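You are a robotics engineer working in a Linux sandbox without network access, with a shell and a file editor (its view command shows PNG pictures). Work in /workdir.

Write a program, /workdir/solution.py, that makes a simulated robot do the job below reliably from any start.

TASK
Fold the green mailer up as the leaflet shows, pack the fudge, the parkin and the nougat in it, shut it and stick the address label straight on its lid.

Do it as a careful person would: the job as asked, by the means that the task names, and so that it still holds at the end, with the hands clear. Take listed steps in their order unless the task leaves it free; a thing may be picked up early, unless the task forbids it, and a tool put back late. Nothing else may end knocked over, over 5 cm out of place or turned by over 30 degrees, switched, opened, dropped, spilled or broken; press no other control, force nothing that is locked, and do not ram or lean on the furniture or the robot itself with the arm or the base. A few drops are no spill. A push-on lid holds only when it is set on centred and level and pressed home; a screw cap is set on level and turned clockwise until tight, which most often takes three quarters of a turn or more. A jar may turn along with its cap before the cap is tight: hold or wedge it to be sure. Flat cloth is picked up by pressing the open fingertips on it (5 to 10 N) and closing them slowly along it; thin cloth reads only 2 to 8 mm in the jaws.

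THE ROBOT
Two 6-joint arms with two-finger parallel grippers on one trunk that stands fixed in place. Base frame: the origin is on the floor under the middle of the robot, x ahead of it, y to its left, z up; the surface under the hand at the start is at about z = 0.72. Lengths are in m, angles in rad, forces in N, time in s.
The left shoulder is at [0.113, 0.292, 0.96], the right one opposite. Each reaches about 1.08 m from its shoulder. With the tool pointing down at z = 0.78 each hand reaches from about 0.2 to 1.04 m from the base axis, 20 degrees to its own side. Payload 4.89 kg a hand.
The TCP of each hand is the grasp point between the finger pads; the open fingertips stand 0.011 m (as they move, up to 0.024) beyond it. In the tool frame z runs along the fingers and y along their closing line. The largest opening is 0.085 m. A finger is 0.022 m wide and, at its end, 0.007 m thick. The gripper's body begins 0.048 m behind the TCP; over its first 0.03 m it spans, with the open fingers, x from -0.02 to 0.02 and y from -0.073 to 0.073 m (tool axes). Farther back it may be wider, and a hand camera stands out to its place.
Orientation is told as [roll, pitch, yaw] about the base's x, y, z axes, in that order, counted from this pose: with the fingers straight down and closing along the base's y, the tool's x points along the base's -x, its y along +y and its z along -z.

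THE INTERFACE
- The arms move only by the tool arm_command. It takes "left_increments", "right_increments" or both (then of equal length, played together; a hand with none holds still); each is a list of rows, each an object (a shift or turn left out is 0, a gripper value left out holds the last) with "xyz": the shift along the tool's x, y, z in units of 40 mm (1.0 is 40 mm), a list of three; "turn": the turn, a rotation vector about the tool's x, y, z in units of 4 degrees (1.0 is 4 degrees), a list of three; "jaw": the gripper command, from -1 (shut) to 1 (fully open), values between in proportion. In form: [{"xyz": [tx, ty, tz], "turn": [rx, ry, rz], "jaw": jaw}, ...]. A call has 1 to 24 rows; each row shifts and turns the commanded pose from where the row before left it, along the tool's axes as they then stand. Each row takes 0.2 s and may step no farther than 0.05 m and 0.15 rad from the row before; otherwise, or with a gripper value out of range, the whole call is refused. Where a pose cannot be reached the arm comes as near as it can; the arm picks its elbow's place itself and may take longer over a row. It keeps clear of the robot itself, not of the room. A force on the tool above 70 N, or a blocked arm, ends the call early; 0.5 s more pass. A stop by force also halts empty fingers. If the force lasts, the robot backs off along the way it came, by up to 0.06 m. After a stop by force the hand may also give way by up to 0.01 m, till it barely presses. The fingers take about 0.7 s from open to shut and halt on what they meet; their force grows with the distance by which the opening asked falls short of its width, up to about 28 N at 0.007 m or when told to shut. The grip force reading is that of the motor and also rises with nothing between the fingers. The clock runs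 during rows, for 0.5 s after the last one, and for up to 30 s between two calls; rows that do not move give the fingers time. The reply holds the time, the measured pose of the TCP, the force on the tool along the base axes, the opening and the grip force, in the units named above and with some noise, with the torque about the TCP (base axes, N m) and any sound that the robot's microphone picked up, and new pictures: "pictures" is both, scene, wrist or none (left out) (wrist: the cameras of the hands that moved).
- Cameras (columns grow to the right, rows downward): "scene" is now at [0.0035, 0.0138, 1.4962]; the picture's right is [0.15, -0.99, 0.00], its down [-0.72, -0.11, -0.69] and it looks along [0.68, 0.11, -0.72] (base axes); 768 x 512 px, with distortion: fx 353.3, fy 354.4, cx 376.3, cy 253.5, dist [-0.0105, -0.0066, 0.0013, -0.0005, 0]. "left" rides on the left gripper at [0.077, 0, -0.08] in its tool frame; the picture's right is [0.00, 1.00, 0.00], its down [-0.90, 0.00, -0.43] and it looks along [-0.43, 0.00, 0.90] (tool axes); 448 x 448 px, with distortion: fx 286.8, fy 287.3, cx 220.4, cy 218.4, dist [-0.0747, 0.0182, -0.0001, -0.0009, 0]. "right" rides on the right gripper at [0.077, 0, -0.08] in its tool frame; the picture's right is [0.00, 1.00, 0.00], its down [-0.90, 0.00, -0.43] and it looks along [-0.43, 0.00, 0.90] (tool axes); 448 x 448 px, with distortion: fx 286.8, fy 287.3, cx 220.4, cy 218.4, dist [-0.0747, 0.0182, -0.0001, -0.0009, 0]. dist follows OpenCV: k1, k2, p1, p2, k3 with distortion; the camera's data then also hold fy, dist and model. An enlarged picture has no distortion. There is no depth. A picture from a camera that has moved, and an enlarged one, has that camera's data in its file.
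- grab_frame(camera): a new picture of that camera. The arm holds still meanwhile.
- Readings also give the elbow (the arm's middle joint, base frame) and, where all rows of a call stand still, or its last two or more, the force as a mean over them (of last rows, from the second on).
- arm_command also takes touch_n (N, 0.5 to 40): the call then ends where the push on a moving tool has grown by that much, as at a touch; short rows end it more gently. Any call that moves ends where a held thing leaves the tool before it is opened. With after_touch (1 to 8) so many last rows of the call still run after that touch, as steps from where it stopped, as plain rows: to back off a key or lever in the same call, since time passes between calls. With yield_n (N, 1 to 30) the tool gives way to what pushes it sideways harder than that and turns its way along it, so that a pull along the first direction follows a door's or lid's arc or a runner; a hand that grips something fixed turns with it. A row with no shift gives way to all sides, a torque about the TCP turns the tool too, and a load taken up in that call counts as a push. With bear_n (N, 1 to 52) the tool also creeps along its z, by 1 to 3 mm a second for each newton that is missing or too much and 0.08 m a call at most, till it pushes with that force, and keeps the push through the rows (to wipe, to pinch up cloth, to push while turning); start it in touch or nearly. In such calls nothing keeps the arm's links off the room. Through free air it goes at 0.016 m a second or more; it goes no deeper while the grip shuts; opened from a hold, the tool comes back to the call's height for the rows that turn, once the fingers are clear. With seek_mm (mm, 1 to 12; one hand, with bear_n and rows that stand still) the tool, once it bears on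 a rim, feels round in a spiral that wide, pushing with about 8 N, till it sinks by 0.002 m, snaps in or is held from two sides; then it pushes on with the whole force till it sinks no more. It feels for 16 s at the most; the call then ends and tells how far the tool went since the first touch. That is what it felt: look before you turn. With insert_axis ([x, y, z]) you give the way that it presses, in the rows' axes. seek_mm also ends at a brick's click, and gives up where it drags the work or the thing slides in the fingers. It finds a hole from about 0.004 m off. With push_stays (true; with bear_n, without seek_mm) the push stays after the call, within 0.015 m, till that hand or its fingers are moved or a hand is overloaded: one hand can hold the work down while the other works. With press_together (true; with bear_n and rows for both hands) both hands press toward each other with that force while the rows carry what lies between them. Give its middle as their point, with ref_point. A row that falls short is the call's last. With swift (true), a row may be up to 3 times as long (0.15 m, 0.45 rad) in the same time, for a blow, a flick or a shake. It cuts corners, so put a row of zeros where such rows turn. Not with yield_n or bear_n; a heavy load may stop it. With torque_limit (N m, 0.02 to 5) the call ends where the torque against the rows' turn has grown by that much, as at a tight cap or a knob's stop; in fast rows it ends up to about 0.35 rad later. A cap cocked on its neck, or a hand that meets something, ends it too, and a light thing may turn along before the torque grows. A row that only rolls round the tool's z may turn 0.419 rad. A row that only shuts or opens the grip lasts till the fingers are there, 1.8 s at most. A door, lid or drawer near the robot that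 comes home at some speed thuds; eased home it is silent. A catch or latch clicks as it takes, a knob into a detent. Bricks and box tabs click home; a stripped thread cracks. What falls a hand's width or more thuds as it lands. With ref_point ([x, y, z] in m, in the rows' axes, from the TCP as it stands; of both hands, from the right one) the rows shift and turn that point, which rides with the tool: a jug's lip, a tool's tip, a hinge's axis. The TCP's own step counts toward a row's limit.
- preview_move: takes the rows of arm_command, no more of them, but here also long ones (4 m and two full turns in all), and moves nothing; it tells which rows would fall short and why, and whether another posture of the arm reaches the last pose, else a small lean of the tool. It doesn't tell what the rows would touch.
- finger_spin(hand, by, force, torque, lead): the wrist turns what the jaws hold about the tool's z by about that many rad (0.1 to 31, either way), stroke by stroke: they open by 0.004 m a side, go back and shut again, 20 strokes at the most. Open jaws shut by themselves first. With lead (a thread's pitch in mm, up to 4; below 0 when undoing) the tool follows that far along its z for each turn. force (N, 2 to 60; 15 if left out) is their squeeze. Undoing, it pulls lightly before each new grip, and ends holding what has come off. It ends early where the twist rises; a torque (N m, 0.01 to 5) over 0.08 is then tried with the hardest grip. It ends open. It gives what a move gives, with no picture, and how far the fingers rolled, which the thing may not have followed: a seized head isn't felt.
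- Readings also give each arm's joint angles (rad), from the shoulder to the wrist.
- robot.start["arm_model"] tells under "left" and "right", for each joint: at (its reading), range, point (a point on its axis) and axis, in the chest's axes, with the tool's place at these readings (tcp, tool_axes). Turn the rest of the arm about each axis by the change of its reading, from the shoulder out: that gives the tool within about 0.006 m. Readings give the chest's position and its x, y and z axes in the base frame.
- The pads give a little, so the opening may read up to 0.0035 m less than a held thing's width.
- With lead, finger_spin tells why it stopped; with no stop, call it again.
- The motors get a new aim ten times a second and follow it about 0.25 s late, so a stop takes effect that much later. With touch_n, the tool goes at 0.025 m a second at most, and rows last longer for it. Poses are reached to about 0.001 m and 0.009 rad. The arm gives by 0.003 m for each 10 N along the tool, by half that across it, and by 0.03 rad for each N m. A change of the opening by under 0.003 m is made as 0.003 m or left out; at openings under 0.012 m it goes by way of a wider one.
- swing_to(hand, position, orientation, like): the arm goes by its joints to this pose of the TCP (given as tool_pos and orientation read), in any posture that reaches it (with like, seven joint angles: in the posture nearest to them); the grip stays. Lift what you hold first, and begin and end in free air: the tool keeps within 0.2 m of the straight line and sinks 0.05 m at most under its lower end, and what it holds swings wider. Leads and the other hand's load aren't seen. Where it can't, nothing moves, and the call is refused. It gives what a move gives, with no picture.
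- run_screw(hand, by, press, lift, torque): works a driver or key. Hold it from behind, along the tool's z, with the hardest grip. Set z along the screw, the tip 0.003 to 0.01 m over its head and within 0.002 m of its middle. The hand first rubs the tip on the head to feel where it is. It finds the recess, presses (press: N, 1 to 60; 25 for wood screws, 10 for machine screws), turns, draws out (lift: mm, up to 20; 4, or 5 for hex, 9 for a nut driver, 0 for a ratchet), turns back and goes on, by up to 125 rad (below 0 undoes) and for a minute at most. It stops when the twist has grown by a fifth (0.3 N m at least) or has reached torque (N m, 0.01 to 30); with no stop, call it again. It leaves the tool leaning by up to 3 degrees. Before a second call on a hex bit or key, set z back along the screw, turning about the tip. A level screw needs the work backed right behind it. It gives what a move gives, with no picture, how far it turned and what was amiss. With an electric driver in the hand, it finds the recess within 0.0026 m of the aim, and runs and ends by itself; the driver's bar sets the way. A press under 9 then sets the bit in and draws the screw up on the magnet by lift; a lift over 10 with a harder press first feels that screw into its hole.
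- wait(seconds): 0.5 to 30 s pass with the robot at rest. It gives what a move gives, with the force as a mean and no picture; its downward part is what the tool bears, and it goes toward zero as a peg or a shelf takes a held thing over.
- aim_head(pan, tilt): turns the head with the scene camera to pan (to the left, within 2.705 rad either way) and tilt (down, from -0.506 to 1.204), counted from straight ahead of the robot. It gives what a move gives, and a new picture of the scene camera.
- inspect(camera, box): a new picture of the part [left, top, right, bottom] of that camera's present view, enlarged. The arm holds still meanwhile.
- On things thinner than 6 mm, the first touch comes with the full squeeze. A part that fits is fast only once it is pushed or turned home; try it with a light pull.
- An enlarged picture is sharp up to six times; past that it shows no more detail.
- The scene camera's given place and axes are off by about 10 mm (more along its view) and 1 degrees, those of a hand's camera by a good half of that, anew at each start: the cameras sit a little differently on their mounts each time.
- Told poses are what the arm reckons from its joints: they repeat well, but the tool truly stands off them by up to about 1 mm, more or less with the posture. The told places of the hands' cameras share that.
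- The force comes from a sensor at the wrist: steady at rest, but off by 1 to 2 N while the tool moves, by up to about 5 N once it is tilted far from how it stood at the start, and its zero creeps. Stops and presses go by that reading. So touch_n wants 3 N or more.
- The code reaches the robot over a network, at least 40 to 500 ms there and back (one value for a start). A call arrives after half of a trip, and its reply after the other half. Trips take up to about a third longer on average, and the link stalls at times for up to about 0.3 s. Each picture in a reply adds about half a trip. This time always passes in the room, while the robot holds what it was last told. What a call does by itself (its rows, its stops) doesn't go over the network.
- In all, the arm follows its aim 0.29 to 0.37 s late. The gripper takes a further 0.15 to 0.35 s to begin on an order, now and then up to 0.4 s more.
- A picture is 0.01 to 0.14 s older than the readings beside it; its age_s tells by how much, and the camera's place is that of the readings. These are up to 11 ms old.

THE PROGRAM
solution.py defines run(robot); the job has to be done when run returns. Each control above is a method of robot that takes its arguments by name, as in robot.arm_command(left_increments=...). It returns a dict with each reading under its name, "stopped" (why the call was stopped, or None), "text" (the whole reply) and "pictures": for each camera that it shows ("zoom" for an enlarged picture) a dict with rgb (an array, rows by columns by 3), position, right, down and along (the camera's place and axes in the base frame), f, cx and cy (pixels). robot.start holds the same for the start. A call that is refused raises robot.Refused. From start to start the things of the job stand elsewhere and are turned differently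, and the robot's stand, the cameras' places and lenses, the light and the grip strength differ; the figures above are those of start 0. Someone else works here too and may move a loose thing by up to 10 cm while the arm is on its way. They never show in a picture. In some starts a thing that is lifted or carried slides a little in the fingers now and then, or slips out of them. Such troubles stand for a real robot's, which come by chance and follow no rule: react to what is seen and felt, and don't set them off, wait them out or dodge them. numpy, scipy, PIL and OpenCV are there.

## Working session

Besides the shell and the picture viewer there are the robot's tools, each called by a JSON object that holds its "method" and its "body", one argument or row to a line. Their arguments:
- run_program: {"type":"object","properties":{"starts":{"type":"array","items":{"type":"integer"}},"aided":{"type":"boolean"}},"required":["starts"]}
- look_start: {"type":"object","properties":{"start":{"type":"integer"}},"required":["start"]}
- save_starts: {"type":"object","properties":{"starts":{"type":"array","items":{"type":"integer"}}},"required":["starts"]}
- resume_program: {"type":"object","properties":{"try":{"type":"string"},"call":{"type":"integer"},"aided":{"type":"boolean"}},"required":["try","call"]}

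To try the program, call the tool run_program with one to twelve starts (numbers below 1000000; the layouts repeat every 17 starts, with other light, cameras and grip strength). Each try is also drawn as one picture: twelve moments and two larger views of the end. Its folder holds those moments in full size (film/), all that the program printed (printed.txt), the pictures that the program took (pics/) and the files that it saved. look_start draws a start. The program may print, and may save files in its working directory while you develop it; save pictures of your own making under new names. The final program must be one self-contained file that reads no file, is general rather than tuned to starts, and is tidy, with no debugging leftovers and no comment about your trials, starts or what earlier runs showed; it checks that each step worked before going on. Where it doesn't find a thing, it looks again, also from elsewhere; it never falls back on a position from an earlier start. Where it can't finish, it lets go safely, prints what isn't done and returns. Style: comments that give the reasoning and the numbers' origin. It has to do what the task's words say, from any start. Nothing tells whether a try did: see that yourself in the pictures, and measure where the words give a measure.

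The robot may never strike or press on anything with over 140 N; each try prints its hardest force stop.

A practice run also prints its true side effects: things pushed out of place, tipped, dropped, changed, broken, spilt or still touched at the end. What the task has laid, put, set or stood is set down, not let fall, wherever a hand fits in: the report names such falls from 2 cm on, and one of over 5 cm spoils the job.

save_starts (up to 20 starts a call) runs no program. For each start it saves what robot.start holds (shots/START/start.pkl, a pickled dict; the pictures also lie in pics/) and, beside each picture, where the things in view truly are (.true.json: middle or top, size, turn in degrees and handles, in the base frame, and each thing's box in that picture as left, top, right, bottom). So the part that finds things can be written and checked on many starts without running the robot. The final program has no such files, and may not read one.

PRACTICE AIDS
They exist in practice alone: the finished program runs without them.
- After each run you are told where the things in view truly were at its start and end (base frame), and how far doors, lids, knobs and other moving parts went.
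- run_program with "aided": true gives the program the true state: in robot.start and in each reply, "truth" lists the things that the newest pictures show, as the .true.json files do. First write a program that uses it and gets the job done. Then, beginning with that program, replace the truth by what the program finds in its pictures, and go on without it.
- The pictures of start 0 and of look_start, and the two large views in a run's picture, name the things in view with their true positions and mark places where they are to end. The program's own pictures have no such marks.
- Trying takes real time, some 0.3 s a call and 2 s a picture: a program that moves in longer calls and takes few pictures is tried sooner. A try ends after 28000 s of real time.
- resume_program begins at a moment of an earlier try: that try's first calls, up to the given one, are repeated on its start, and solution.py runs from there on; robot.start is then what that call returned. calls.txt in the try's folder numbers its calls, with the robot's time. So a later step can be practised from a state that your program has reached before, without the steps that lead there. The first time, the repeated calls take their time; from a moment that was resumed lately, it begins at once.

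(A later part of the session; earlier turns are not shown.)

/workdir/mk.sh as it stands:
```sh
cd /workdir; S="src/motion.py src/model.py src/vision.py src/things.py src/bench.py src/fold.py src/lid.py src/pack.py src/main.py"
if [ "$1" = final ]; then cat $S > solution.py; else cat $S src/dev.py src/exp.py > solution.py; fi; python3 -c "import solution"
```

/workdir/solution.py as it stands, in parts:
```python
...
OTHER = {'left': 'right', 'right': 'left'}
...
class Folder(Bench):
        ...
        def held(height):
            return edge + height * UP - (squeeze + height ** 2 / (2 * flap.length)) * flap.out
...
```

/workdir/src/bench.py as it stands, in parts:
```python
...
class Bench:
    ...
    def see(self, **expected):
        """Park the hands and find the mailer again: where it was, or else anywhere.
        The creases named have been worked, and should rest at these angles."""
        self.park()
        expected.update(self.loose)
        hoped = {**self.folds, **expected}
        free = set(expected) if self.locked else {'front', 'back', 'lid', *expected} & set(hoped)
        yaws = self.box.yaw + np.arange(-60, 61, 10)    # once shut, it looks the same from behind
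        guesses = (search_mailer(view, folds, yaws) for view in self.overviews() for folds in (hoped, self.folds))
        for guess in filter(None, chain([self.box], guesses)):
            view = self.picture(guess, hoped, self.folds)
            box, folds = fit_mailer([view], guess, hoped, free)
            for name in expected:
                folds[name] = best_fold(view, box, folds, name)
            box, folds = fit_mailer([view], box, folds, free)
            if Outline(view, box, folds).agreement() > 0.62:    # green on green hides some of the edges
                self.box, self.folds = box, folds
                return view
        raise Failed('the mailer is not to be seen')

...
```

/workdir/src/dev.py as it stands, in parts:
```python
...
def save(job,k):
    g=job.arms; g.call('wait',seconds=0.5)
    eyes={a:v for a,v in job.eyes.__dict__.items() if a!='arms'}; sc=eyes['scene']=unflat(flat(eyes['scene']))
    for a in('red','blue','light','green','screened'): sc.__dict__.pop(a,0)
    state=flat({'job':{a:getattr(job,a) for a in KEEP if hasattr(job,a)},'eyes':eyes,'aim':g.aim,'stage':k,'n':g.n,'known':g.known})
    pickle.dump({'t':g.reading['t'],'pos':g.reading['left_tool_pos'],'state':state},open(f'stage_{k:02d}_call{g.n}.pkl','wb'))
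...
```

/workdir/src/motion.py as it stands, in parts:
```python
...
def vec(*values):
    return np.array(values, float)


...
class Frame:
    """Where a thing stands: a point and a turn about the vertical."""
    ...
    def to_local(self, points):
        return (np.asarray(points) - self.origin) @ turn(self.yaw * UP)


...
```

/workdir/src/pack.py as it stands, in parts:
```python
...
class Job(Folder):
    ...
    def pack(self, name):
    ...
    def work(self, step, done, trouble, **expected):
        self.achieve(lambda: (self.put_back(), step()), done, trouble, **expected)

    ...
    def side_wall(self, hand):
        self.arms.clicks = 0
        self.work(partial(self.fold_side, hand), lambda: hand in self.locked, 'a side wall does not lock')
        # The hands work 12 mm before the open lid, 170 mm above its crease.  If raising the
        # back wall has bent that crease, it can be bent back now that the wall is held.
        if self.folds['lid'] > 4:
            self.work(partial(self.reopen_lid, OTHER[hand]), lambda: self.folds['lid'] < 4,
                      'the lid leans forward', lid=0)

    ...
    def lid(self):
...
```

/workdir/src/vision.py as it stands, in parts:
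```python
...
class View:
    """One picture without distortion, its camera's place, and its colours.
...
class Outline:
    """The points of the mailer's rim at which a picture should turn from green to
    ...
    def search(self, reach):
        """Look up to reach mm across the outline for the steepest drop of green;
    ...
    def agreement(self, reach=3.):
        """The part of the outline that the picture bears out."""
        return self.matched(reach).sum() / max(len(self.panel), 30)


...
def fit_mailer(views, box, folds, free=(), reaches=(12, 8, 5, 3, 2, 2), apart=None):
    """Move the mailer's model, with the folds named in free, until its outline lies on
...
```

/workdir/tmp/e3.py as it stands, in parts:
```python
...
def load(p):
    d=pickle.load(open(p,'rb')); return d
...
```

{"method": "resume_program", "body": {
  "try": "078_start220",
  "call": 251,
  "aided": true
}}

```text
start 220: the program ran to its end; ended at 858 s after 202 calls; force stops 0; side effects: none; picture: runs/084_start220/film.png
truly, at the start (base frame, m): green mailer middle [0.534, 0.113, 0.721], turned -15.0 degrees; fudge middle [0.486, 0.531, 0.728], turned 149.0 degrees; green mailer inside top [0.535, 0.117, 0.723], turned -15.0 degrees; parkin middle [0.789, 0.434, 0.728], turned -81.0 degrees; nougat middle [0.785, 0.57, 0.728], turned -13.0 degrees; address label middle [0.588, -0.242, 0.795], turned -123.0 degrees; green mailer right front ear middle [0.632, -0.017, 0.721], turned to -0.0 degrees (shut 90.0, open 0.0); green mailer left lid wing middle [0.472, 0.338, 0.721], turned to 0.0 degrees (shut 90.0, open 0.0); green mailer right wall top middle [0.707, 0.065, 0.721], turned to 0.0 degrees (shut 90.0, open 0.0); green mailer right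 outer wall middle [0.669, 0.076, 0.721], turned to 0.0 degrees (shut 90.0, open 0.0); green mailer right inner wall middle [0.745, 0.055, 0.721], turned to 0.0 degrees (shut 90.0, open 0.0); green mailer front wall middle [0.507, 0.017, 0.721], turned to 0.0 degrees (shut 90.0, open 0.0); green mailer tuck flap middle [0.613, 0.397, 0.721], turned to -0.0 degrees (shut 90.0, open 0.0); label feeder middle [0.619, -0.262, 0.757], turned -123.0 degrees; green mailer lid middle [0.587, 0.305, 0.721], turned to -0.0 degrees (shut 90.0, open 0.0); green mailer left back ear middle [0.436, 0.243, 0.721], turned to 0.0 degrees (shut 90.0, open 0.0)
truly, at the end (base frame, m): green mailer middle [0.485, 0.128, 0.721], turned -108.0 degrees; address label middle [0.481, 0.111, 0.794], turned -109.0 degrees; green mailer left wall top middle [0.516, 0.223, 0.795], turned to 82.1 degrees (shut 90.0, open 0.0); green mailer left front ear middle [0.482, 0.234, 0.757], turned to 89.6 degrees (shut 90.0, open 0.0); green mailer left outer wall middle [0.517, 0.226, 0.758], turned to 89.7 degrees (shut 90.0, open 0.0); green mailer left inner wall middle [0.515, 0.22, 0.759], turned to 97.3 degrees (shut 90.0, open 0.0); green mailer left lid wing middle [0.514, 0.212, 0.765], turned to 97.6 degrees (shut 90.0, open 0.0); label feeder middle [0.619, -0.262, 0.757], turned -123.0 degrees
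truly, parts that move: green mailer right front ear turns from 90 (shut) to 0 (open) degrees: -0 at the start, -11.4 to 146.7 on the way, 89.6 at the end; green mailer left lid wing turns from 90 (shut) to 0 (open) degrees: 0 at the start, 0 to 164.6 on the way, 97.6 at the end; green mailer right wall top turns from 90 (shut) to 0 (open) degrees: 0 at the start, 0 to 87.6 on the way, 82.6 at the end; green mailer right outer wall turns from 90 (shut) to 0 (open) degrees: 0 at the start, 0 to 90.3 on the way, 89.7 at the end; green mailer right inner wall turns from 90 (shut) to 0 (open) degrees: 0 at the start, 0 to 109.8 on the way, 96.8 at the end; green mailer front wall turns from 90 (shut) to 0 (open) degrees: 0 at the start, 0 to 140.5 on the way, 89.4 at the end; green mailer tuck flap turns from 90 (shut) to 0 (open) degrees: -0 at the start, -0.5 to 109.6 on the way, 89.1 at the end; green mailer lid turns from 90 (shut) to 0 (open) degrees: -0 at the start, -2.8 to 91.5 on the way, 91.5 at the end
```

```bash
cd /workdir && grep '!!\|find_sweet\|slid' runs/084_start220/log.txt | cut -c1-150 | head -8; cat > tmp/e20.py <<'EOF'
import sys; sys.path.insert(0,'tmp')
from e4 import *
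def one(p):
    d=pickle.load(open(p,'rb')); f=dict(d['folds']); t=d['truth'].get('mailer')
    if f.get('back')!=89.5 or 'tuck' in f or not t or 'wing' in p: return None
    v=View(d['pic'],'scene',d['errors']['scene'],d['wood']); T=Frame(vec(t['centre'][0]*1000,t['centre'][1]*1000,720),t['yaw']); out=[]
    for free in((),{'lid'}):
        box,folds=Frame(*d['box']),f
        for _ in range(2): box,folds=fit_mailer([v],box,folds,free)
        out+=[*T.to_local(box.origin)[:2],Outline(v,box,folds).agreement(),folds['lid']]
    return ['left outer' in f and f['left outer']==90,*out]
if __name__=='__main__':
    P=[p for p in glob.glob('runs/07[68]_*/snaps/*zoom-picture-see*')+glob.glob('runs/083*/snaps/*zoom-picture-see*')+glob.glob('runs/07[68]_*/snaps/*see*') if 'scene' in p]
    R=np.array([r for r in Pool(2).map(one,sorted(set(P))) if r])
    for k in(0,1):
        A=R[R[:,0]==k][:,1:]; print(k,len(A)); print(np.percentile(A,[0,10,50,90,100],axis=0).round(2))
EOF
python3 tmp/e20.py
```

```text
** [253] find_sweet: ('fudge', 'scene', ('[486.5 530.1 720. ] 149.8', 'true-found [-0.5  0.9  8. ] -0.8 tilt 0'))
** [255] find_sweet: ('fudge', 'left', ('[487.9 531.4 720. ] 149.2', 'true-found [-1.9 -0.4  8. ] -0.2 tilt 0'))
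** [263] find_sweet: ('fudge', 'left', ('[550.4 319.4 745.1] -18.3', 'true-found [-3.4 -2.4  7.9] -1.7 tilt 0'))
** [263] slid: -0.5148506630180268
** [269] find_sweet: ('fudge', 'left', ('[489.5 127.1 722.6] -20.3', 'true-found [-3.5 -0.1  8.4] 0.3 tilt 0'))
** [274] find_sweet: ('parkin', 'scene', ('[789.2 434.2 720. ] 99.0', 'true-found [-0.2 -0.2  8. ] 0.0 tilt 0'))
** [276] find_sweet: ('parkin', 'left', ('[788.4 434.2 720. ] 98.9', 'true-found [ 0.6 -0.2  8. ] 0.1 tilt 0'))
** [284] find_sweet: ('parkin', 'left', ('[552.2 316.5 745.1] -20.5', 'true-found [-1.2 -0.5  7.9] 0.5 tilt 0'))
0 22
[[-1.38 -2.17  0.68  0.04 -1.63 -1.08  0.88 -6.04]
 [-1.04 -0.87  0.7   0.18 -1.02 -0.52  0.89 -3.73]
 [ 1.09 -0.07  0.77  0.63  0.79  0.23  0.95 -2.33]
 [ 1.67  1.16  0.81  1.54  1.61  1.23  0.97 -1.58]
 [ 2.39  2.23  0.84 12.95  1.95  2.27  0.98  6.31]]
1 69
[[-2.59 -2.02  0.66 -6.04 -2.29 -2.04  0.75 -3.72]
 [-1.21 -0.7   0.68  0.11 -1.17 -1.03  0.78 -2.17]
 [ 0.29  0.37  0.75  0.59  0.43  0.25  0.86 -1.79]
 [ 1.22  1.54  0.92  1.36  1.25  1.3   0.97  0.07]
 [ 1.7   2.64  0.98  1.56  1.61  2.25  0.98  0.43]]
```

```bash
cd /workdir && python3 - <<'EOF'
def sub(path,a,b):
    s=open(path).read(); assert s.count(a)==1,(path,a,s.count(a)); open(path,'w').write(s.replace(a,b))
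sub('src/bench.py','''        free = set(expected) if self.locked else {'front', 'back', 'lid', *expected} & set(hoped)
''','''        # A locked side holds the walls, and the lid is judged from the side once its tuck is bent.
        sprung = () if 'tuck' in hoped else ('lid',) if self.locked else ('front', 'back', 'lid')
        free = {*sprung, *expected} & set(hoped)
''')
sub('src/pack.py','''        # The hands work 12 mm before the open lid, 170 mm above its crease.  If raising the
        # back wall has bent that crease, it can be bent back now that the wall is held.
        if self.folds['lid'] > 4:
            self.work(partial(self.reopen_lid, OTHER[hand]), lambda: self.folds['lid'] < 4,
''','''        # A lean of 3 degrees takes up most of the 12 mm that the hands keep from the open lid.  If
        # raising the back wall has bent the lid's crease, it can be bent back now that the wall is held.
        if self.folds['lid'] > 3:
            self.work(partial(self.reopen_lid, OTHER[hand]), lambda: self.folds['lid'] < 3,
''')
EOF
sh mk.sh final; awk 'length>120' solution.py | wc -l; wc -l solution.py; cp solution.py old/final_b.py
```

```text
0
2025 solution.py
```

{"method": "run_program", "body": {
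  "starts": [318,319,320,321,322,323,324,325,326,327,328,329]
}}

```text
start 318: the program ran to its end; ended at 1105 s after 447 calls; force stops 0; side effects: none; picture: runs/085_start318/film.png
truly, at the start (base frame, m): green mailer middle [0.62, -0.034, 0.721], turned 139.0 degrees; fudge middle [0.616, 0.228, 0.728], turned 98.0 degrees; green mailer inside top [0.618, -0.037, 0.723], turned 139.0 degrees; parkin middle [0.744, 0.27, 0.728], turned -150.0 degrees; nougat middle [0.824, 0.43, 0.728], turned 26.0 degrees; address label middle [0.697, -0.416, 0.795], turned -61.0 degrees; green mailer left back ear middle [0.653, -0.194, 0.721], turned to 0.0 degrees (shut 90.0, open 0.0); green mailer left outer wall middle [0.726, -0.126, 0.721], turned to 0.0 degrees (shut 90.0, open 0.0); green mailer left wall top middle [0.757, -0.152, 0.721], turned to 0.0 degrees (shut 90.0, open 0.0); green mailer back wall middle [0.555, -0.111, 0.721], turned to -0.0 degrees (shut 90.0, open 0.0); green mailer left inner wall middle [0.786, -0.177, 0.721], turned to 0.0 degrees (shut 90.0, open 0.0); green mailer left lid wing middle [0.581, -0.264, 0.721], turned to 0.0 degrees (shut 90.0, open 0.0); green mailer left front ear middle [0.783, -0.043, 0.721], turned to -0.0 degrees (shut 90.0, open 0.0); green mailer lid middle [0.49, -0.186, 0.721], turned to -0.0 degrees (shut 90.0, open 0.0); green mailer right front ear middle [0.587, 0.125, 0.721], turned to -0.0 degrees (shut 90.0, open 0.0); green mailer front wall middle [0.686, 0.042, 0.721], turned to 0.0 degrees (shut 90.0, open 0.0)
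truly, at the end (base frame, m): green mailer middle [0.484, 0.004, 0.721], turned -90.0 degrees; address label middle [0.485, -0.013, 0.794], turned -90.0 degrees
truly, parts that move: green mailer left back ear turns from 90 (shut) to 0 (open) degrees: 0 at the start, -10.4 to 144.7 on the way, 89.6 at the end; green mailer left outer wall turns from 90 (shut) to 0 (open) degrees: 0 at the start, -0.1 to 90.3 on the way, 89.6 at the end; green mailer left wall top turns from 90 (shut) to 0 (open) degrees: 0 at the start, 0 to 99.8 on the way, 86.8 at the end; green mailer back wall turns from 90 (shut) to 0 (open) degrees: -0 at the start, -0 to 141 on the way, 90.6 at the end; green mailer left inner wall turns from 90 (shut) to 0 (open) degrees: 0 at the start, 0 to 109.8 on the way, 92.6 at the end; green mailer left lid wing turns from 90 (shut) to 0 (open) degrees: 0 at the start, 0 to 162.4 on the way, 96.7 at the end; green mailer left front ear turns from 90 (shut) to 0 (open) degrees: -0 at the start, -11.9 to 144.4 on the way, 89.6 at the end; green mailer lid turns from 90 (shut) to 0 (open) degrees: -0 at the start, -2.1 to 91.5 on the way, 91.5 at the end

start 319: the program ran to its end; ended at 834 s after 443 calls; force stops 0; side effects: none; picture: runs/085_start319/film.png
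truly, at the start (base frame, m): green mailer middle [0.633, 0.07, 0.721], turned -147.0 degrees; fudge middle [0.658, 0.487, 0.728], turned -156.0 degrees; green mailer inside top [0.635, 0.067, 0.723], turned -147.0 degrees; parkin middle [0.715, 0.327, 0.728], turned -128.0 degrees; nougat middle [0.909, 0.397, 0.728], turned -7.0 degrees; address label middle [0.862, -0.232, 0.795], turned -118.0 degrees; green mailer right lid wing middle [0.643, -0.162, 0.721], turned to 0.0 degrees (shut 90.0, open 0.0); green mailer lid middle [0.743, -0.096, 0.721], turned to -0.0 degrees (shut 90.0, open 0.0); green mailer right back ear middle [0.58, -0.084, 0.721], turned to 0.0 degrees (shut 90.0, open 0.0); green mailer tuck flap middle [0.795, -0.176, 0.721], turned to -0.0 degrees (shut 90.0, open 0.0); green mailer back wall middle [0.688, -0.014, 0.721], turned to -0.0 degrees (shut 90.0, open 0.0); green mailer left front ear middle [0.686, 0.224, 0.721], turned to -0.0 degrees (shut 90.0, open 0.0); green mailer front wall middle [0.578, 0.154, 0.721], turned to 0.0 degrees (shut 90.0, open 0.0); green mailer right outer wall middle [0.516, -0.007, 0.721], turned to 0.0 degrees (shut 90.0, open 0.0); green mailer left lid wing middle [0.843, -0.031, 0.721], turned to 0.0 degrees (shut 90.0, open 0.0); label feeder middle [0.895, -0.25, 0.757], turned -118.0 degrees
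truly, at the end (base frame, m): green mailer middle [0.482, 0.005, 0.721], turned -90.0 degrees; address label middle [0.483, -0.013, 0.794], turned -90.0 degrees
truly, parts that move: green mailer right lid wing turns from 90 (shut) to 0 (open) degrees: 0 at the start, 0 to 161.3 on the way, 95.6 at the end; green mailer lid turns from 90 (shut) to 0 (open) degrees: -0 at the start, -2.6 to 91.5 on the way, 91.5 at the end; green mailer right back ear turns from 90 (shut) to 0 (open) degrees: 0 at the start, -0.8 to 147.5 on the way, 89.6 at the end; green mailer tuck flap turns from 90 (shut) to 0 (open) degrees: -0 at the start, -0 to 110.6 on the way, 88.1 at the end; green mailer back wall turns from 90 (shut) to 0 (open) degrees: -0 at the start, -0 to 140.5 on the way, 90.6 at the end; green mailer left front ear turns from 90 (shut) to 0 (open) degrees: -0 at the start, -11.7 to 144.4 on the way, 89.6 at the end; green mailer front wall turns from 90 (shut) to 0 (open) degrees: 0 at the start, 0 to 140.7 on the way, 89.4 at the end; green mailer right outer wall turns from 90 (shut) to 0 (open) degrees: 0 at the start, 0 to 90.3 on the way, 89.7 at the end

start 320: the program ran to its end; ended at 970 s after 444 calls; force stops 0; side effects: none; picture: runs/085_start320/film.png
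truly, at the start (base frame, m): green mailer middle [0.601, 0.121, 0.721], turned -104.0 degrees; fudge middle [0.533, 0.346, 0.728], turned 25.0 degrees; green mailer inside top [0.605, 0.121, 0.723], turned -104.0 degrees; parkin middle [0.83, 0.299, 0.728], turned -42.0 degrees; nougat middle [0.699, 0.517, 0.728], turned -170.0 degrees; address label middle [0.639, -0.348, 0.795], turned -90.0 degrees; green mailer right wall top middle [0.559, -0.053, 0.721], turned to 0.0 degrees (shut 90.0, open 0.0); green mailer right inner wall middle [0.55, -0.092, 0.721], turned to 0.0 degrees (shut 90.0, open 0.0); green mailer left front ear middle [0.535, 0.27, 0.721], turned to -0.0 degrees (shut 90.0, open 0.0); green mailer right outer wall middle [0.568, -0.015, 0.721], turned to 0.0 degrees (shut 90.0, open 0.0); green mailer left inner wall middle [0.653, 0.334, 0.721], turned to 0.0 degrees (shut 90.0, open 0.0); green mailer left wall top middle [0.643, 0.296, 0.721], turned to 0.0 degrees (shut 90.0, open 0.0); green mailer right back ear middle [0.667, -0.027, 0.721], turned to 0.0 degrees (shut 90.0, open 0.0); green mailer right front ear middle [0.475, 0.019, 0.721], turned to -0.0 degrees (shut 90.0, open 0.0); green mailer left outer wall middle [0.634, 0.258, 0.721], turned to 0.0 degrees (shut 90.0, open 0.0); green mailer front wall middle [0.504, 0.145, 0.721], turned to 0.0 degrees (shut 90.0, open 0.0)
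truly, at the end (base frame, m): green mailer middle [0.485, 0.063, 0.721], turned -99.0 degrees; address label middle [0.483, 0.045, 0.794], turned -99.0 degrees; label feeder middle [0.676, -0.349, 0.757], turned -90.0 degrees; green mailer left wall top middle [0.502, 0.161, 0.795], turned to 84.6 degrees (shut 90.0, open 0.0)
truly, parts that move: green mailer right wall top turns from 90 (shut) to 0 (open) degrees: 0 at the start, 0 to 89.5 on the way, 82.8 at the end; green mailer right inner wall turns from 90 (shut) to 0 (open) degrees: 0 at the start, 0 to 110.4 on the way, 96.6 at the end; green mailer left front ear turns from 90 (shut) to 0 (open) degrees: -0 at the start, -10.3 to 143.4 on the way, 89.6 at the end; green mailer right outer wall turns from 90 (shut) to 0 (open) degrees: 0 at the start, 0 to 90.3 on the way, 89.7 at the end; green mailer left inner wall turns from 90 (shut) to 0 (open) degrees: 0 at the start, 0 to 109.1 on the way, 94.8 at the end; green mailer left wall top turns from 90 (shut) to 0 (open) degrees: 0 at the start, 0 to 99.8 on the way, 84.6 at the end; green mailer right back ear turns from 90 (shut) to 0 (open) degrees: 0 at the start, -0.8 to 147.3 on the way, 89.6 at the end; green mailer right front ear turns from 90 (shut) to 0 (open) degrees: -0 at the start, -10.3 to 146.1 on the way, 89.6 at the end

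start 321: the program ran to its end; ended at 960 s after 439 calls; force stops 0; side effects: none; picture: runs/085_start321/film.png
truly, at the start (base frame, m): green mailer middle [0.652, -0.033, 0.721], turned -13.0 degrees; fudge middle [0.522, 0.362, 0.728], turned -112.0 degrees; green mailer inside top [0.653, -0.029, 0.723], turned -13.0 degrees; parkin middle [0.638, 0.496, 0.728], turned -125.0 degrees; nougat middle [0.715, 0.37, 0.728], turned 125.0 degrees; address label middle [0.645, -0.332, 0.795], turned -70.0 degrees; green mailer left front ear middle [0.504, -0.1, 0.721], turned to -0.0 degrees (shut 90.0, open 0.0); green mailer front wall middle [0.629, -0.131, 0.721], turned to 0.0 degrees (shut 90.0, open 0.0); green mailer tuck flap middle [0.72, 0.254, 0.721], turned to -0.0 degrees (shut 90.0, open 0.0); label feeder middle [0.68, -0.32, 0.757], turned -70.0 degrees; green mailer left outer wall middle [0.516, -0.001, 0.721], turned to 0.0 degrees (shut 90.0, open 0.0); green mailer left wall top middle [0.477, 0.008, 0.721], turned to 0.0 degrees (shut 90.0, open 0.0); green mailer left lid wing middle [0.582, 0.189, 0.721], turned to 0.0 degrees (shut 90.0, open 0.0); green mailer left inner wall middle [0.439, 0.017, 0.721], turned to 0.0 degrees (shut 90.0, open 0.0); green mailer right front ear middle [0.755, -0.159, 0.721], turned to -0.0 degrees (shut 90.0, open 0.0); green mailer lid middle [0.698, 0.161, 0.721], turned to -0.0 degrees (shut 90.0, open 0.0)
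truly, at the end (base frame, m): green mailer middle [0.484, 0.077, 0.721], turned -102.0 degrees; address label middle [0.481, 0.059, 0.794], turned -102.0 degrees; green mailer left wall top middle [0.505, 0.175, 0.795], turned to 84.0 degrees (shut 90.0, open 0.0); green mailer left front ear middle [0.47, 0.182, 0.757], turned to 89.6 degrees (shut 90.0, open 0.0)
truly, parts that move: green mailer left front ear turns from 90 (shut) to 0 (open) degrees: -0 at the start, -11.5 to 146.9 on the way, 89.6 at the end; green mailer front wall turns from 90 (shut) to 0 (open) degrees: 0 at the start, 0 to 140.6 on the way, 89.4 at the end; green mailer tuck flap turns from 90 (shut) to 0 (open) degrees: -0 at the start, -0.5 to 110.1 on the way, 88.1 at the end; green mailer left outer wall turns from 90 (shut) to 0 (open) degrees: 0 at the start, -0.1 to 90.3 on the way, 89.7 at the end; green mailer left wall top turns from 90 (shut) to 0 (open) degrees: 0 at the start, 0 to 99.7 on the way, 84 at the end; green mailer left lid wing turns from 90 (shut) to 0 (open) degrees: 0 at the start, 0 to 162.7 on the way, 96.8 at the end; green mailer left inner wall turns from 90 (shut) to 0 (open) degrees: 0 at the start, 0 to 109.4 on the way, 95.4 at the end; green mailer right front ear turns from 90 (shut) to 0 (open) degrees: -0 at the start, -11.5 to 148.1 on the way, 89.6 at the end

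start 322: the program ran to its end; ended at 1054 s after 425 calls; force stops 0; side effects: none; picture: runs/085_start322/film.png
truly, at the start (base frame, m): green mailer middle [0.534, 0.113, 0.721], turned -15.0 degrees; fudge middle [0.486, 0.531, 0.728], turned 149.0 degrees; green mailer inside top [0.535, 0.117, 0.723], turned -15.0 degrees; parkin middle [0.789, 0.434, 0.728], turned -81.0 degrees; nougat middle [0.785, 0.57, 0.728], turned -13.0 degrees; address label middle [0.588, -0.242, 0.795], turned -123.0 degrees; green mailer left lid wing middle [0.472, 0.338, 0.721], turned to 0.0 degrees (shut 90.0, open 0.0); green mailer tuck flap middle [0.613, 0.397, 0.721], turned to -0.0 degrees (shut 90.0, open 0.0); green mailer left back ear middle [0.436, 0.243, 0.721], turned to 0.0 degrees (shut 90.0, open 0.0); green mailer lid middle [0.587, 0.305, 0.721], turned to -0.0 degrees (shut 90.0, open 0.0); green mailer front wall middle [0.507, 0.017, 0.721], turned to 0.0 degrees (shut 90.0, open 0.0); green mailer right front ear middle [0.632, -0.017, 0.721], turned to -0.0 degrees (shut 90.0, open 0.0); green mailer back wall middle [0.561, 0.21, 0.721], turned to -0.0 degrees (shut 90.0, open 0.0); green mailer right outer wall middle [0.669, 0.076, 0.721], turned to 0.0 degrees (shut 90.0, open 0.0); green mailer left wall top middle [0.361, 0.161, 0.721], turned to 0.0 degrees (shut 90.0, open 0.0); green mailer left inner wall middle [0.323, 0.172, 0.721], turned to 0.0 degrees (shut 90.0, open 0.0)
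truly, at the end (base frame, m): green mailer middle [0.485, 0.124, 0.721], turned -109.0 degrees; address label middle [0.481, 0.107, 0.794], turned -109.0 degrees; green mailer left wall top middle [0.517, 0.219, 0.795], turned to 84.9 degrees (shut 90.0, open 0.0); green mailer left front ear middle [0.484, 0.23, 0.757], turned to 89.6 degrees (shut 90.0, open 0.0); green mailer left outer wall middle [0.518, 0.222, 0.758], turned to 89.6 degrees (shut 90.0, open 0.0); green mailer left inner wall middle [0.516, 0.215, 0.759], turned to 94.5 degrees (shut 90.0, open 0.0); green mailer left lid wing middle [0.515, 0.208, 0.765], turned to 95.7 degrees (shut 90.0, open 0.0); label feeder middle [0.619, -0.262, 0.757], turned -123.0 degrees
truly, parts that move: green mailer left lid wing turns from 90 (shut) to 0 (open) degrees: 0 at the start, 0 to 161.5 on the way, 95.7 at the end; green mailer tuck flap turns from 90 (shut) to 0 (open) degrees: -0 at the start, -0.1 to 109.4 on the way, 89 at the end; green mailer left back ear turns from 90 (shut) to 0 (open) degrees: 0 at the start, -9.4 to 143.2 on the way, 89.6 at the end; green mailer lid turns from 90 (shut) to 0 (open) degrees: -0 at the start, -2.4 to 91.5 on the way, 91.5 at the end; green mailer front wall turns from 90 (shut) to 0 (open) degrees: 0 at the start, 0 to 140.6 on the way, 89.4 at the end; green mailer right front ear turns from 90 (shut) to 0 (open) degrees: -0 at the start, -11.6 to 148.1 on the way, 89.6 at the end; green mailer back wall turns from 90 (shut) to 0 (open) degrees: -0 at the start, -0 to 140.5 on the way, 90.6 at the end; green mailer right outer wall turns from 90 (shut) to 0 (open) degrees: 0 at the start, 0 to 90.3 on the way, 89.7 at the end

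start 323: the program ran to its end; ended at 896 s after 419 calls; force stops 0; side effects: none; picture: runs/085_start323/film.png
truly, at the start (base frame, m): green mailer middle [0.65, 0.095, 0.721], turned -128.0 degrees; fudge middle [0.744, 0.534, 0.728], turned 142.0 degrees; green mailer inside top [0.653, 0.093, 0.723], turned -128.0 degrees; parkin middle [0.876, 0.477, 0.728], turned 165.0 degrees; nougat middle [0.885, 0.56, 0.728], turned 175.0 degrees; address label middle [0.806, -0.307, 0.795], turned -115.0 degrees; green mailer right back ear middle [0.65, -0.067, 0.721], turned to 0.0 degrees (shut 90.0, open 0.0); green mailer right outer wall middle [0.564, -0.016, 0.721], turned to 0.0 degrees (shut 90.0, open 0.0); green mailer right lid wing middle [0.735, -0.122, 0.721], turned to 0.0 degrees (shut 90.0, open 0.0); green mailer right wall top middle [0.54, -0.047, 0.721], turned to 0.0 degrees (shut 90.0, open 0.0); green mailer right inner wall middle [0.516, -0.078, 0.721], turned to 0.0 degrees (shut 90.0, open 0.0); green mailer back wall middle [0.73, 0.034, 0.721], turned to -0.0 degrees (shut 90.0, open 0.0); green mailer lid middle [0.808, -0.027, 0.721], turned to -0.0 degrees (shut 90.0, open 0.0); green mailer right front ear middle [0.493, 0.054, 0.721], turned to -0.0 degrees (shut 90.0, open 0.0); green mailer left front ear middle [0.65, 0.258, 0.721], turned to -0.0 degrees (shut 90.0, open 0.0); green mailer tuck flap middle [0.883, -0.085, 0.721], turned to -0.0 degrees (shut 90.0, open 0.0)
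truly, at the end (base frame, m): green mailer middle [0.484, 0.003, 0.721], turned -90.0 degrees; address label middle [0.486, -0.017, 0.794], turned -90.0 degrees
truly, parts that move: green mailer right back ear turns from 90 (shut) to 0 (open) degrees: 0 at the start, -0.8 to 146.6 on the way, 89.6 at the end; green mailer right outer wall turns from 90 (shut) to 0 (open) degrees: 0 at the start, 0 to 90.3 on the way, 89.7 at the end; green mailer right lid wing turns from 90 (shut) to 0 (open) degrees: 0 at the start, 0 to 163.3 on the way, 97.2 at the end; green mailer right wall top turns from 90 (shut) to 0 (open) degrees: 0 at the start, 0 to 93.8 on the way, 83.2 at the end; green mailer right inner wall turns from 90 (shut) to 0 (open) degrees: 0 at the start, 0 to 109.8 on the way, 96.2 at the end; green mailer back wall turns from 90 (shut) to 0 (open) degrees: -0 at the start, -0 to 140.3 on the way, 90.6 at the end; green mailer lid turns from 90 (shut) to 0 (open) degrees: -0 at the start, -2.9 to 91.5 on the way, 91.5 at the end; green mailer right front ear turns from 90 (shut) to 0 (open) degrees: -0 at the start, -11 to 145.5 on the way, 89.6 at the end

start 324: the program ran to its end; ended at 857 s after 433 calls; force stops 0; side effects: none; picture: runs/085_start324/film.png
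truly, at the start (base frame, m): green mailer middle [0.591, 0.23, 0.721], turned 142.0 degrees; fudge middle [0.977, 0.325, 0.728], turned -167.0 degrees; green mailer inside top [0.588, 0.226, 0.723], turned 142.0 degrees; parkin middle [0.944, 0.507, 0.728], turned 41.0 degrees; nougat middle [0.789, 0.375, 0.728], turned -149.0 degrees; address label middle [0.805, -0.281, 0.795], turned -121.0 degrees; green mailer left lid wing middle [0.562, -0.001, 0.721], turned to 0.0 degrees (shut 90.0, open 0.0); green mailer left back ear middle [0.631, 0.072, 0.721], turned to 0.0 degrees (shut 90.0, open 0.0); green mailer lid middle [0.468, 0.072, 0.721], turned to 0.0 degrees (shut 90.0, open 0.0); green mailer tuck flap middle [0.41, -0.003, 0.721], turned to -0.0 degrees (shut 90.0, open 0.0); green mailer back wall middle [0.529, 0.15, 0.721], turned to -0.0 degrees (shut 90.0, open 0.0); green mailer right front ear middle [0.55, 0.387, 0.721], turned to -0.0 degrees (shut 90.0, open 0.0); green mailer left outer wall middle [0.701, 0.144, 0.721], turned to 0.0 degrees (shut 90.0, open 0.0); green mailer front wall middle [0.652, 0.309, 0.721], turned to 0.0 degrees (shut 90.0, open 0.0); green mailer left wall top middle [0.733, 0.119, 0.721], turned to 0.0 degrees (shut 90.0, open 0.0); green mailer right outer wall middle [0.48, 0.316, 0.721], turned to 0.0 degrees (shut 90.0, open 0.0)
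truly, at the end (base frame, m): green mailer middle [0.481, 0.006, 0.721], turned -90.0 degrees; address label middle [0.48, -0.012, 0.794], turned -91.0 degrees
truly, parts that move: green mailer left lid wing turns from 90 (shut) to 0 (open) degrees: 0 at the start, 0 to 161.7 on the way, 96.2 at the end; green mailer left back ear turns from 90 (shut) to 0 (open) degrees: 0 at the start, -9.7 to 143.4 on the way, 89.6 at the end; green mailer lid turns from 90 (shut) to 0 (open) degrees: 0 at the start, -2.4 to 91.5 on the way, 91.5 at the end; green mailer tuck flap turns from 90 (shut) to 0 (open) degrees: -0 at the start, -0.3 to 110.2 on the way, 88.1 at the end; green mailer back wall turns from 90 (shut) to 0 (open) degrees: -0 at the start, -0 to 140.7 on the way, 90.6 at the end; green mailer right front ear turns from 90 (shut) to 0 (open) degrees: -0 at the start, -11.1 to 147.1 on the way, 89.6 at the end; green mailer left outer wall turns from 90 (shut) to 0 (open) degrees: 0 at the start, -0.1 to 90.3 on the way, 89.7 at the end; green mailer front wall turns from 90 (shut) to 0 (open) degrees: 0 at the start, 0 to 140.4 on the way, 89.4 at the end

start 325: the program ran to its end; ended at 994 s after 446 calls; force stops 0; side effects: none; picture: runs/085_start325/film.png
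truly, at the start (base frame, m): green mailer middle [0.684, 0.034, 0.721], turned 61.0 degrees; fudge middle [0.587, 0.421, 0.728], turned -67.0 degrees; green mailer inside top [0.68, 0.036, 0.723], turned 61.0 degrees; parkin middle [0.748, 0.395, 0.728], turned 92.0 degrees; nougat middle [0.901, 0.27, 0.728], turned 143.0 degrees; address label middle [0.837, -0.301, 0.795], turned -115.0 degrees; green mailer right lid wing middle [0.566, 0.234, 0.721], turned to 0.0 degrees (shut 90.0, open 0.0); green mailer right back ear middle [0.659, 0.194, 0.721], turned to 0.0 degrees (shut 90.0, open 0.0); green mailer left inner wall middle [0.579, -0.159, 0.721], turned to 0.0 degrees (shut 90.0, open 0.0); green mailer left wall top middle [0.598, -0.124, 0.721], turned to 0.0 degrees (shut 90.0, open 0.0); green mailer left outer wall middle [0.617, -0.089, 0.721], turned to 0.0 degrees (shut 90.0, open 0.0); green mailer right inner wall middle [0.789, 0.226, 0.721], turned to 0.0 degrees (shut 90.0, open 0.0); green mailer lid middle [0.509, 0.129, 0.721], turned to -0.0 degrees (shut 90.0, open 0.0); green mailer right wall top middle [0.77, 0.191, 0.721], turned to 0.0 degrees (shut 90.0, open 0.0); green mailer tuck flap middle [0.425, 0.175, 0.721], turned to -0.0 degrees (shut 90.0, open 0.0); green mailer left front ear middle [0.709, -0.127, 0.721], turned to -0.0 degrees (shut 90.0, open 0.0)
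truly, at the end (base frame, m): green mailer middle [0.485, 0.005, 0.721], turned -90.0 degrees; address label middle [0.488, -0.012, 0.794], turned -90.0 degrees
truly, parts that move: green mailer right lid wing turns from 90 (shut) to 0 (open) degrees: 0 at the start, 0 to 162.7 on the way, 96.4 at the end; green mailer right back ear turns from 90 (shut) to 0 (open) degrees: 0 at the start, -0.8 to 147.3 on the way, 89.6 at the end; green mailer left inner wall turns from 90 (shut) to 0 (open) degrees: 0 at the start, 0 to 108.7 on the way, 96.1 at the end; green mailer left wall top turns from 90 (shut) to 0 (open) degrees: 0 at the start, 0 to 99.8 on the way, 83.3 at the end; green mailer left outer wall turns from 90 (shut) to 0 (open) degrees: 0 at the start, -0.1 to 90.3 on the way, 89.7 at the end; green mailer right inner wall turns from 90 (shut) to 0 (open) degrees: 0 at the start, 0 to 109.4 on the way, 96.6 at the end; green mailer lid turns from 90 (shut) to 0 (open) degrees: -0 at the start, -2.5 to 91.5 on the way, 91.5 at the end; green mailer right wall top turns from 90 (shut) to 0 (open) degrees: 0 at the start, 0 to 90.2 on the way, 82.8 at the end

start 326: the program ran to its end; ended at 882 s after 454 calls; force stops 0; side effects: none; picture: runs/085_start326/film.png
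truly, at the start (base frame, m): green mailer middle [0.637, 0.134, 0.721], turned 127.0 degrees; fudge middle [0.734, 0.418, 0.728], turned -176.0 degrees; green mailer inside top [0.634, 0.132, 0.723], turned 127.0 degrees; parkin middle [0.857, 0.217, 0.728], turned -87.0 degrees; nougat middle [0.798, 0.533, 0.728], turned -154.0 degrees; address label middle [0.625, -0.342, 0.795], turned -127.0 degrees; green mailer right inner wall middle [0.504, 0.309, 0.721], turned to 0.0 degrees (shut 90.0, open 0.0); green mailer right wall top middle [0.528, 0.277, 0.721], turned to 0.0 degrees (shut 90.0, open 0.0); green mailer right outer wall middle [0.552, 0.246, 0.721], turned to 0.0 degrees (shut 90.0, open 0.0); green mailer right front ear middle [0.638, 0.297, 0.721], turned to -0.0 degrees (shut 90.0, open 0.0); green mailer right back ear middle [0.48, 0.177, 0.721], turned to 0.0 degrees (shut 90.0, open 0.0); green mailer left lid wing middle [0.551, -0.082, 0.721], turned to 0.0 degrees (shut 90.0, open 0.0); green mailer left back ear middle [0.636, -0.028, 0.721], turned to 0.0 degrees (shut 90.0, open 0.0); green mailer lid middle [0.479, 0.013, 0.721], turned to -0.0 degrees (shut 90.0, open 0.0); green mailer back wall middle [0.557, 0.073, 0.721], turned to -0.0 degrees (shut 90.0, open 0.0); green mailer right lid wing middle [0.406, 0.108, 0.721], turned to 0.0 degrees (shut 90.0, open 0.0)
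truly, at the end (base frame, m): green mailer middle [0.483, 0.056, 0.721], turned -98.0 degrees; address label middle [0.482, 0.04, 0.794], turned -98.0 degrees; label feeder middle [0.655, -0.364, 0.757], turned -127.0 degrees
truly, parts that move: green mailer right inner wall turns from 90 (shut) to 0 (open) degrees: 0 at the start, 0 to 109.6 on the way, 97.2 at the end; green mailer right wall top turns from 90 (shut) to 0 (open) degrees: 0 at the start, 0 to 92.5 on the way, 82.2 at the end; green mailer right outer wall turns from 90 (shut) to 0 (open) degrees: 0 at the start, 0 to 90.3 on the way, 89.7 at the end; green mailer right front ear turns from 90 (shut) to 0 (open) degrees: -0 at the start, -12.2 to 146.2 on the way, 89.6 at the end; green mailer right back ear turns from 90 (shut) to 0 (open) degrees: 0 at the start, -0.7 to 146.4 on the way, 89.6 at the end; green mailer left lid wing turns from 90 (shut) to 0 (open) degrees: 0 at the start, 0 to 163.1 on the way, 96.5 at the end; green mailer left back ear turns from 90 (shut) to 0 (open) degrees: 0 at the start, -9.2 to 146 on the way, 89.6 at the end; green mailer lid turns from 90 (shut) to 0 (open) degrees: -0 at the start, -3.2 to 91.5 on the way, 91.5 at the end

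start 327: the program ran to its end; ended at 990 s after 487 calls; force stops 0; side effects: none; picture: runs/085_start327/film.png
truly, at the start (base frame, m): green mailer middle [0.669, -0.073, 0.721], turned -178.0 degrees; fudge middle [0.725, 0.219, 0.728], turned -57.0 degrees; green mailer inside top [0.67, -0.077, 0.723], turned -178.0 degrees; parkin middle [0.956, 0.102, 0.728], turned 69.0 degrees; nougat middle [0.851, 0.148, 0.728], turned -84.0 degrees; address label middle [0.717, -0.501, 0.795], turned -61.0 degrees; green mailer right lid wing middle [0.558, -0.278, 0.721], turned to 0.0 degrees (shut 90.0, open 0.0); green mailer right back ear middle [0.544, -0.177, 0.721], turned to 0.0 degrees (shut 90.0, open 0.0); green mailer lid middle [0.677, -0.273, 0.721], turned to -0.0 degrees (shut 90.0, open 0.0); green mailer tuck flap middle [0.681, -0.368, 0.721], turned to -0.0 degrees (shut 90.0, open 0.0); green mailer back wall middle [0.673, -0.174, 0.721], turned to -0.0 degrees (shut 90.0, open 0.0); green mailer right front ear middle [0.537, 0.021, 0.721], turned to -0.0 degrees (shut 90.0, open 0.0); green mailer right outer wall middle [0.53, -0.079, 0.721], turned to 0.0 degrees (shut 90.0, open 0.0); green mailer right wall top middle [0.49, -0.08, 0.721], turned to 0.0 degrees (shut 90.0, open 0.0); green mailer right inner wall middle [0.45, -0.082, 0.721], turned to 0.0 degrees (shut 90.0, open 0.0); green mailer front wall middle [0.666, 0.027, 0.721], turned to 0.0 degrees (shut 90.0, open 0.0)
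truly, at the end (base frame, m): green mailer middle [0.481, 0.001, 0.721], turned -91.0 degrees; address label middle [0.481, -0.018, 0.794], turned -91.0 degrees
truly, parts that move: green mailer right lid wing turns from 90 (shut) to 0 (open) degrees: 0 at the start, 0 to 164.4 on the way, 96.6 at the end; green mailer right back ear turns from 90 (shut) to 0 (open) degrees: 0 at the start, -0.7 to 147.3 on the way, 89.6 at the end; green mailer lid turns from 90 (shut) to 0 (open) degrees: -0 at the start, -2.3 to 91.5 on the way, 91.5 at the end; green mailer tuck flap turns from 90 (shut) to 0 (open) degrees: -0 at the start, -0 to 110.8 on the way, 88.1 at the end; green mailer back wall turns from 90 (shut) to 0 (open) degrees: -0 at the start, -0 to 140.8 on the way, 90.6 at the end; green mailer right front ear turns from 90 (shut) to 0 (open) degrees: -0 at the start, -14.1 to 146.4 on the way, 89.6 at the end; green mailer right outer wall turns from 90 (shut) to 0 (open) degrees: 0 at the start, 0 to 90.3 on the way, 89.7 at the end; green mailer right wall top turns from 90 (shut) to 0 (open) degrees: 0 at the start, 0 to 91 on the way, 81.5 at the end

start 328: the program ran to its end; ended at 914 s after 495 calls; force stops 0; side effects: none; picture: runs/085_start328/film.png
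truly, at the start (base frame, m): green mailer middle [0.822, -0.105, 0.721], turned 100.0 degrees; fudge middle [0.54, 0.13, 0.728], turned 91.0 degrees; green mailer inside top [0.818, -0.106, 0.723], turned 100.0 degrees; parkin middle [0.801, 0.267, 0.728], turned 141.0 degrees; nougat middle [0.652, 0.203, 0.728], turned -138.0 degrees; address label middle [0.763, -0.472, 0.795], turned -52.0 degrees; green mailer right inner wall middle [0.786, 0.111, 0.721], turned to 0.0 degrees (shut 90.0, open 0.0); green mailer left lid wing middle [0.645, -0.256, 0.721], turned to 0.0 degrees (shut 90.0, open 0.0); green mailer right wall top middle [0.792, 0.072, 0.721], turned to 0.0 degrees (shut 90.0, open 0.0); green mailer right back ear middle [0.703, 0.005, 0.721], turned to 0.0 degrees (shut 90.0, open 0.0); green mailer lid middle [0.626, -0.138, 0.721], turned to -0.0 degrees (shut 90.0, open 0.0); green mailer tuck flap middle [0.532, -0.154, 0.721], turned to -0.0 degrees (shut 90.0, open 0.0); green mailer left back ear middle [0.746, -0.249, 0.721], turned to 0.0 degrees (shut 90.0, open 0.0); green mailer right outer wall middle [0.799, 0.033, 0.721], turned to 0.0 degrees (shut 90.0, open 0.0); green mailer right lid wing middle [0.605, -0.021, 0.721], turned to 0.0 degrees (shut 90.0, open 0.0); green mailer back wall middle [0.723, -0.122, 0.721], turned to -0.0 degrees (shut 90.0, open 0.0)
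truly, at the end (base frame, m): green mailer middle [0.484, 0.008, 0.721], turned -90.0 degrees; address label middle [0.485, -0.009, 0.794], turned -91.0 degrees
truly, parts that move: green mailer right inner wall turns from 90 (shut) to 0 (open) degrees: 0 at the start, 0 to 109.7 on the way, 98.4 at the end; green mailer left lid wing turns from 90 (shut) to 0 (open) degrees: 0 at the start, 0 to 161.7 on the way, 95.7 at the end; green mailer right wall top turns from 90 (shut) to 0 (open) degrees: 0 at the start, 0 to 91.4 on the way, 80.9 at the end; green mailer right back ear turns from 90 (shut) to 0 (open) degrees: 0 at the start, -0.7 to 148 on the way, 89.6 at the end; green mailer lid turns from 90 (shut) to 0 (open) degrees: -0 at the start, -2.8 to 91.5 on the way, 91.5 at the end; green mailer tuck flap turns from 90 (shut) to 0 (open) degrees: -0 at the start, -0 to 112.8 on the way, 88.1 at the end; green mailer left back ear turns from 90 (shut) to 0 (open) degrees: 0 at the start, -10.2 to 143.2 on the way, 89.6 at the end; green mailer right outer wall turns from 90 (shut) to 0 (open) degrees: 0 at the start, 0 to 90.3 on the way, 89.7 at the end

start 329: the program ran to its end; ended at 880 s after 420 calls; force stops 0; side effects: none; picture: runs/085_start329/film.png
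truly, at the start (base frame, m): green mailer middle [0.613, 0.027, 0.721], turned 59.0 degrees; fudge middle [0.707, 0.342, 0.728], turned 169.0 degrees; green mailer inside top [0.609, 0.029, 0.723], turned 59.0 degrees; parkin middle [0.7, 0.5, 0.728], turned -179.0 degrees; nougat middle [0.849, 0.387, 0.728], turned 131.0 degrees; address label middle [0.631, -0.26, 0.795], turned -119.0 degrees; green mailer front wall middle [0.699, -0.024, 0.721], turned to 0.0 degrees (shut 90.0, open 0.0); green mailer left front ear middle [0.632, -0.134, 0.721], turned to -0.0 degrees (shut 90.0, open 0.0); green mailer left outer wall middle [0.541, -0.093, 0.721], turned to 0.0 degrees (shut 90.0, open 0.0); green mailer left wall top middle [0.52, -0.127, 0.721], turned to 0.0 degrees (shut 90.0, open 0.0); green mailer right lid wing middle [0.502, 0.232, 0.721], turned to 0.0 degrees (shut 90.0, open 0.0); label feeder middle [0.664, -0.277, 0.757], turned -119.0 degrees; green mailer left inner wall middle [0.5, -0.161, 0.721], turned to 0.0 degrees (shut 90.0, open 0.0); green mailer back wall middle [0.526, 0.079, 0.721], turned to -0.0 degrees (shut 90.0, open 0.0); green mailer left back ear middle [0.461, -0.033, 0.721], turned to 0.0 degrees (shut 90.0, open 0.0); green mailer right front ear middle [0.764, 0.087, 0.721], turned to -0.0 degrees (shut 90.0, open 0.0)
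truly, at the end (base frame, m): green mailer middle [0.487, 0.085, 0.721], turned -102.0 degrees; address label middle [0.486, 0.067, 0.794], turned -102.0 degrees; green mailer left wall top middle [0.507, 0.183, 0.795], turned to 83.8 degrees (shut 90.0, open 0.0); green mailer left front ear middle [0.473, 0.19, 0.757], turned to 89.6 degrees (shut 90.0, open 0.0)
truly, parts that move: green mailer front wall turns from 90 (shut) to 0 (open) degrees: 0 at the start, 0 to 140.8 on the way, 89.4 at the end; green mailer left front ear turns from 90 (shut) to 0 (open) degrees: -0 at the start, -11.8 to 144.6 on the way, 89.6 at the end; green mailer left outer wall turns from 90 (shut) to 0 (open) degrees: 0 at the start, -0.1 to 90.3 on the way, 89.7 at the end; green mailer left wall top turns from 90 (shut) to 0 (open) degrees: 0 at the start, 0 to 99.8 on the way, 83.8 at the end; green mailer right lid wing turns from 90 (shut) to 0 (open) degrees: 0 at the start, 0 to 163 on the way, 96.2 at the end; green mailer left inner wall turns from 90 (shut) to 0 (open) degrees: 0 at the start, 0 to 108.7 on the way, 95.6 at the end; green mailer back wall turns from 90 (shut) to 0 (open) degrees: -0 at the start, -0 to 140.3 on the way, 90.6 at the end; green mailer left back ear turns from 90 (shut) to 0 (open) degrees: 0 at the start, -9 to 145.7 on the way, 89.6 at the end
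```

```bash
cd /workdir; for d in runs/085_*; do printf "%s:%s " ${d##*start} "$(cat $d/printed.txt | wc -c)"; done; echo; cat > tmp/ends.py <<'EOF'
import sys,glob,re
from PIL import Image,ImageDraw
D=sorted(glob.glob(f'runs/{sys.argv[1]}_start*')); W,H=320,213
out=Image.new('RGB',(4*W,2*H*((len(D)+3)//4)))
for i,d in enumerate(D):
    P=sorted(glob.glob(d+'/pics/*.png'),key=lambda p:int(re.search(r'/(\d+)_',p[len(d):]).group(1)))
    Z=[p for p in P if 'zoom' in p]; L=[k for k,p in enumerate(P) if p.endswith('left.png')]
    # the zoom that follows the third-last left picture shows the packed tray
    packed=next(p for p in P[L[-3]:] if 'zoom' in p)
    for j,p in enumerate((P[L[-3]],Z[-1])):
        im=Image.open(p).convert('RGB')
        if j==0: im=im.crop((0,40,448,338))
        im=im.resize((W,H)); ImageDraw.Draw(im).text((4,4),d[-3:],fill='yellow'); out.paste(im,(i%4*W,(i//4*2+j)*H))
out.save('tmp/a.png')
EOF
python3 tmp/ends.py 085
```

```text
318:0 319:0 320:0 321:0 322:0 323:0 324:0 325:0 326:0 327:0 328:0 329:0 
```

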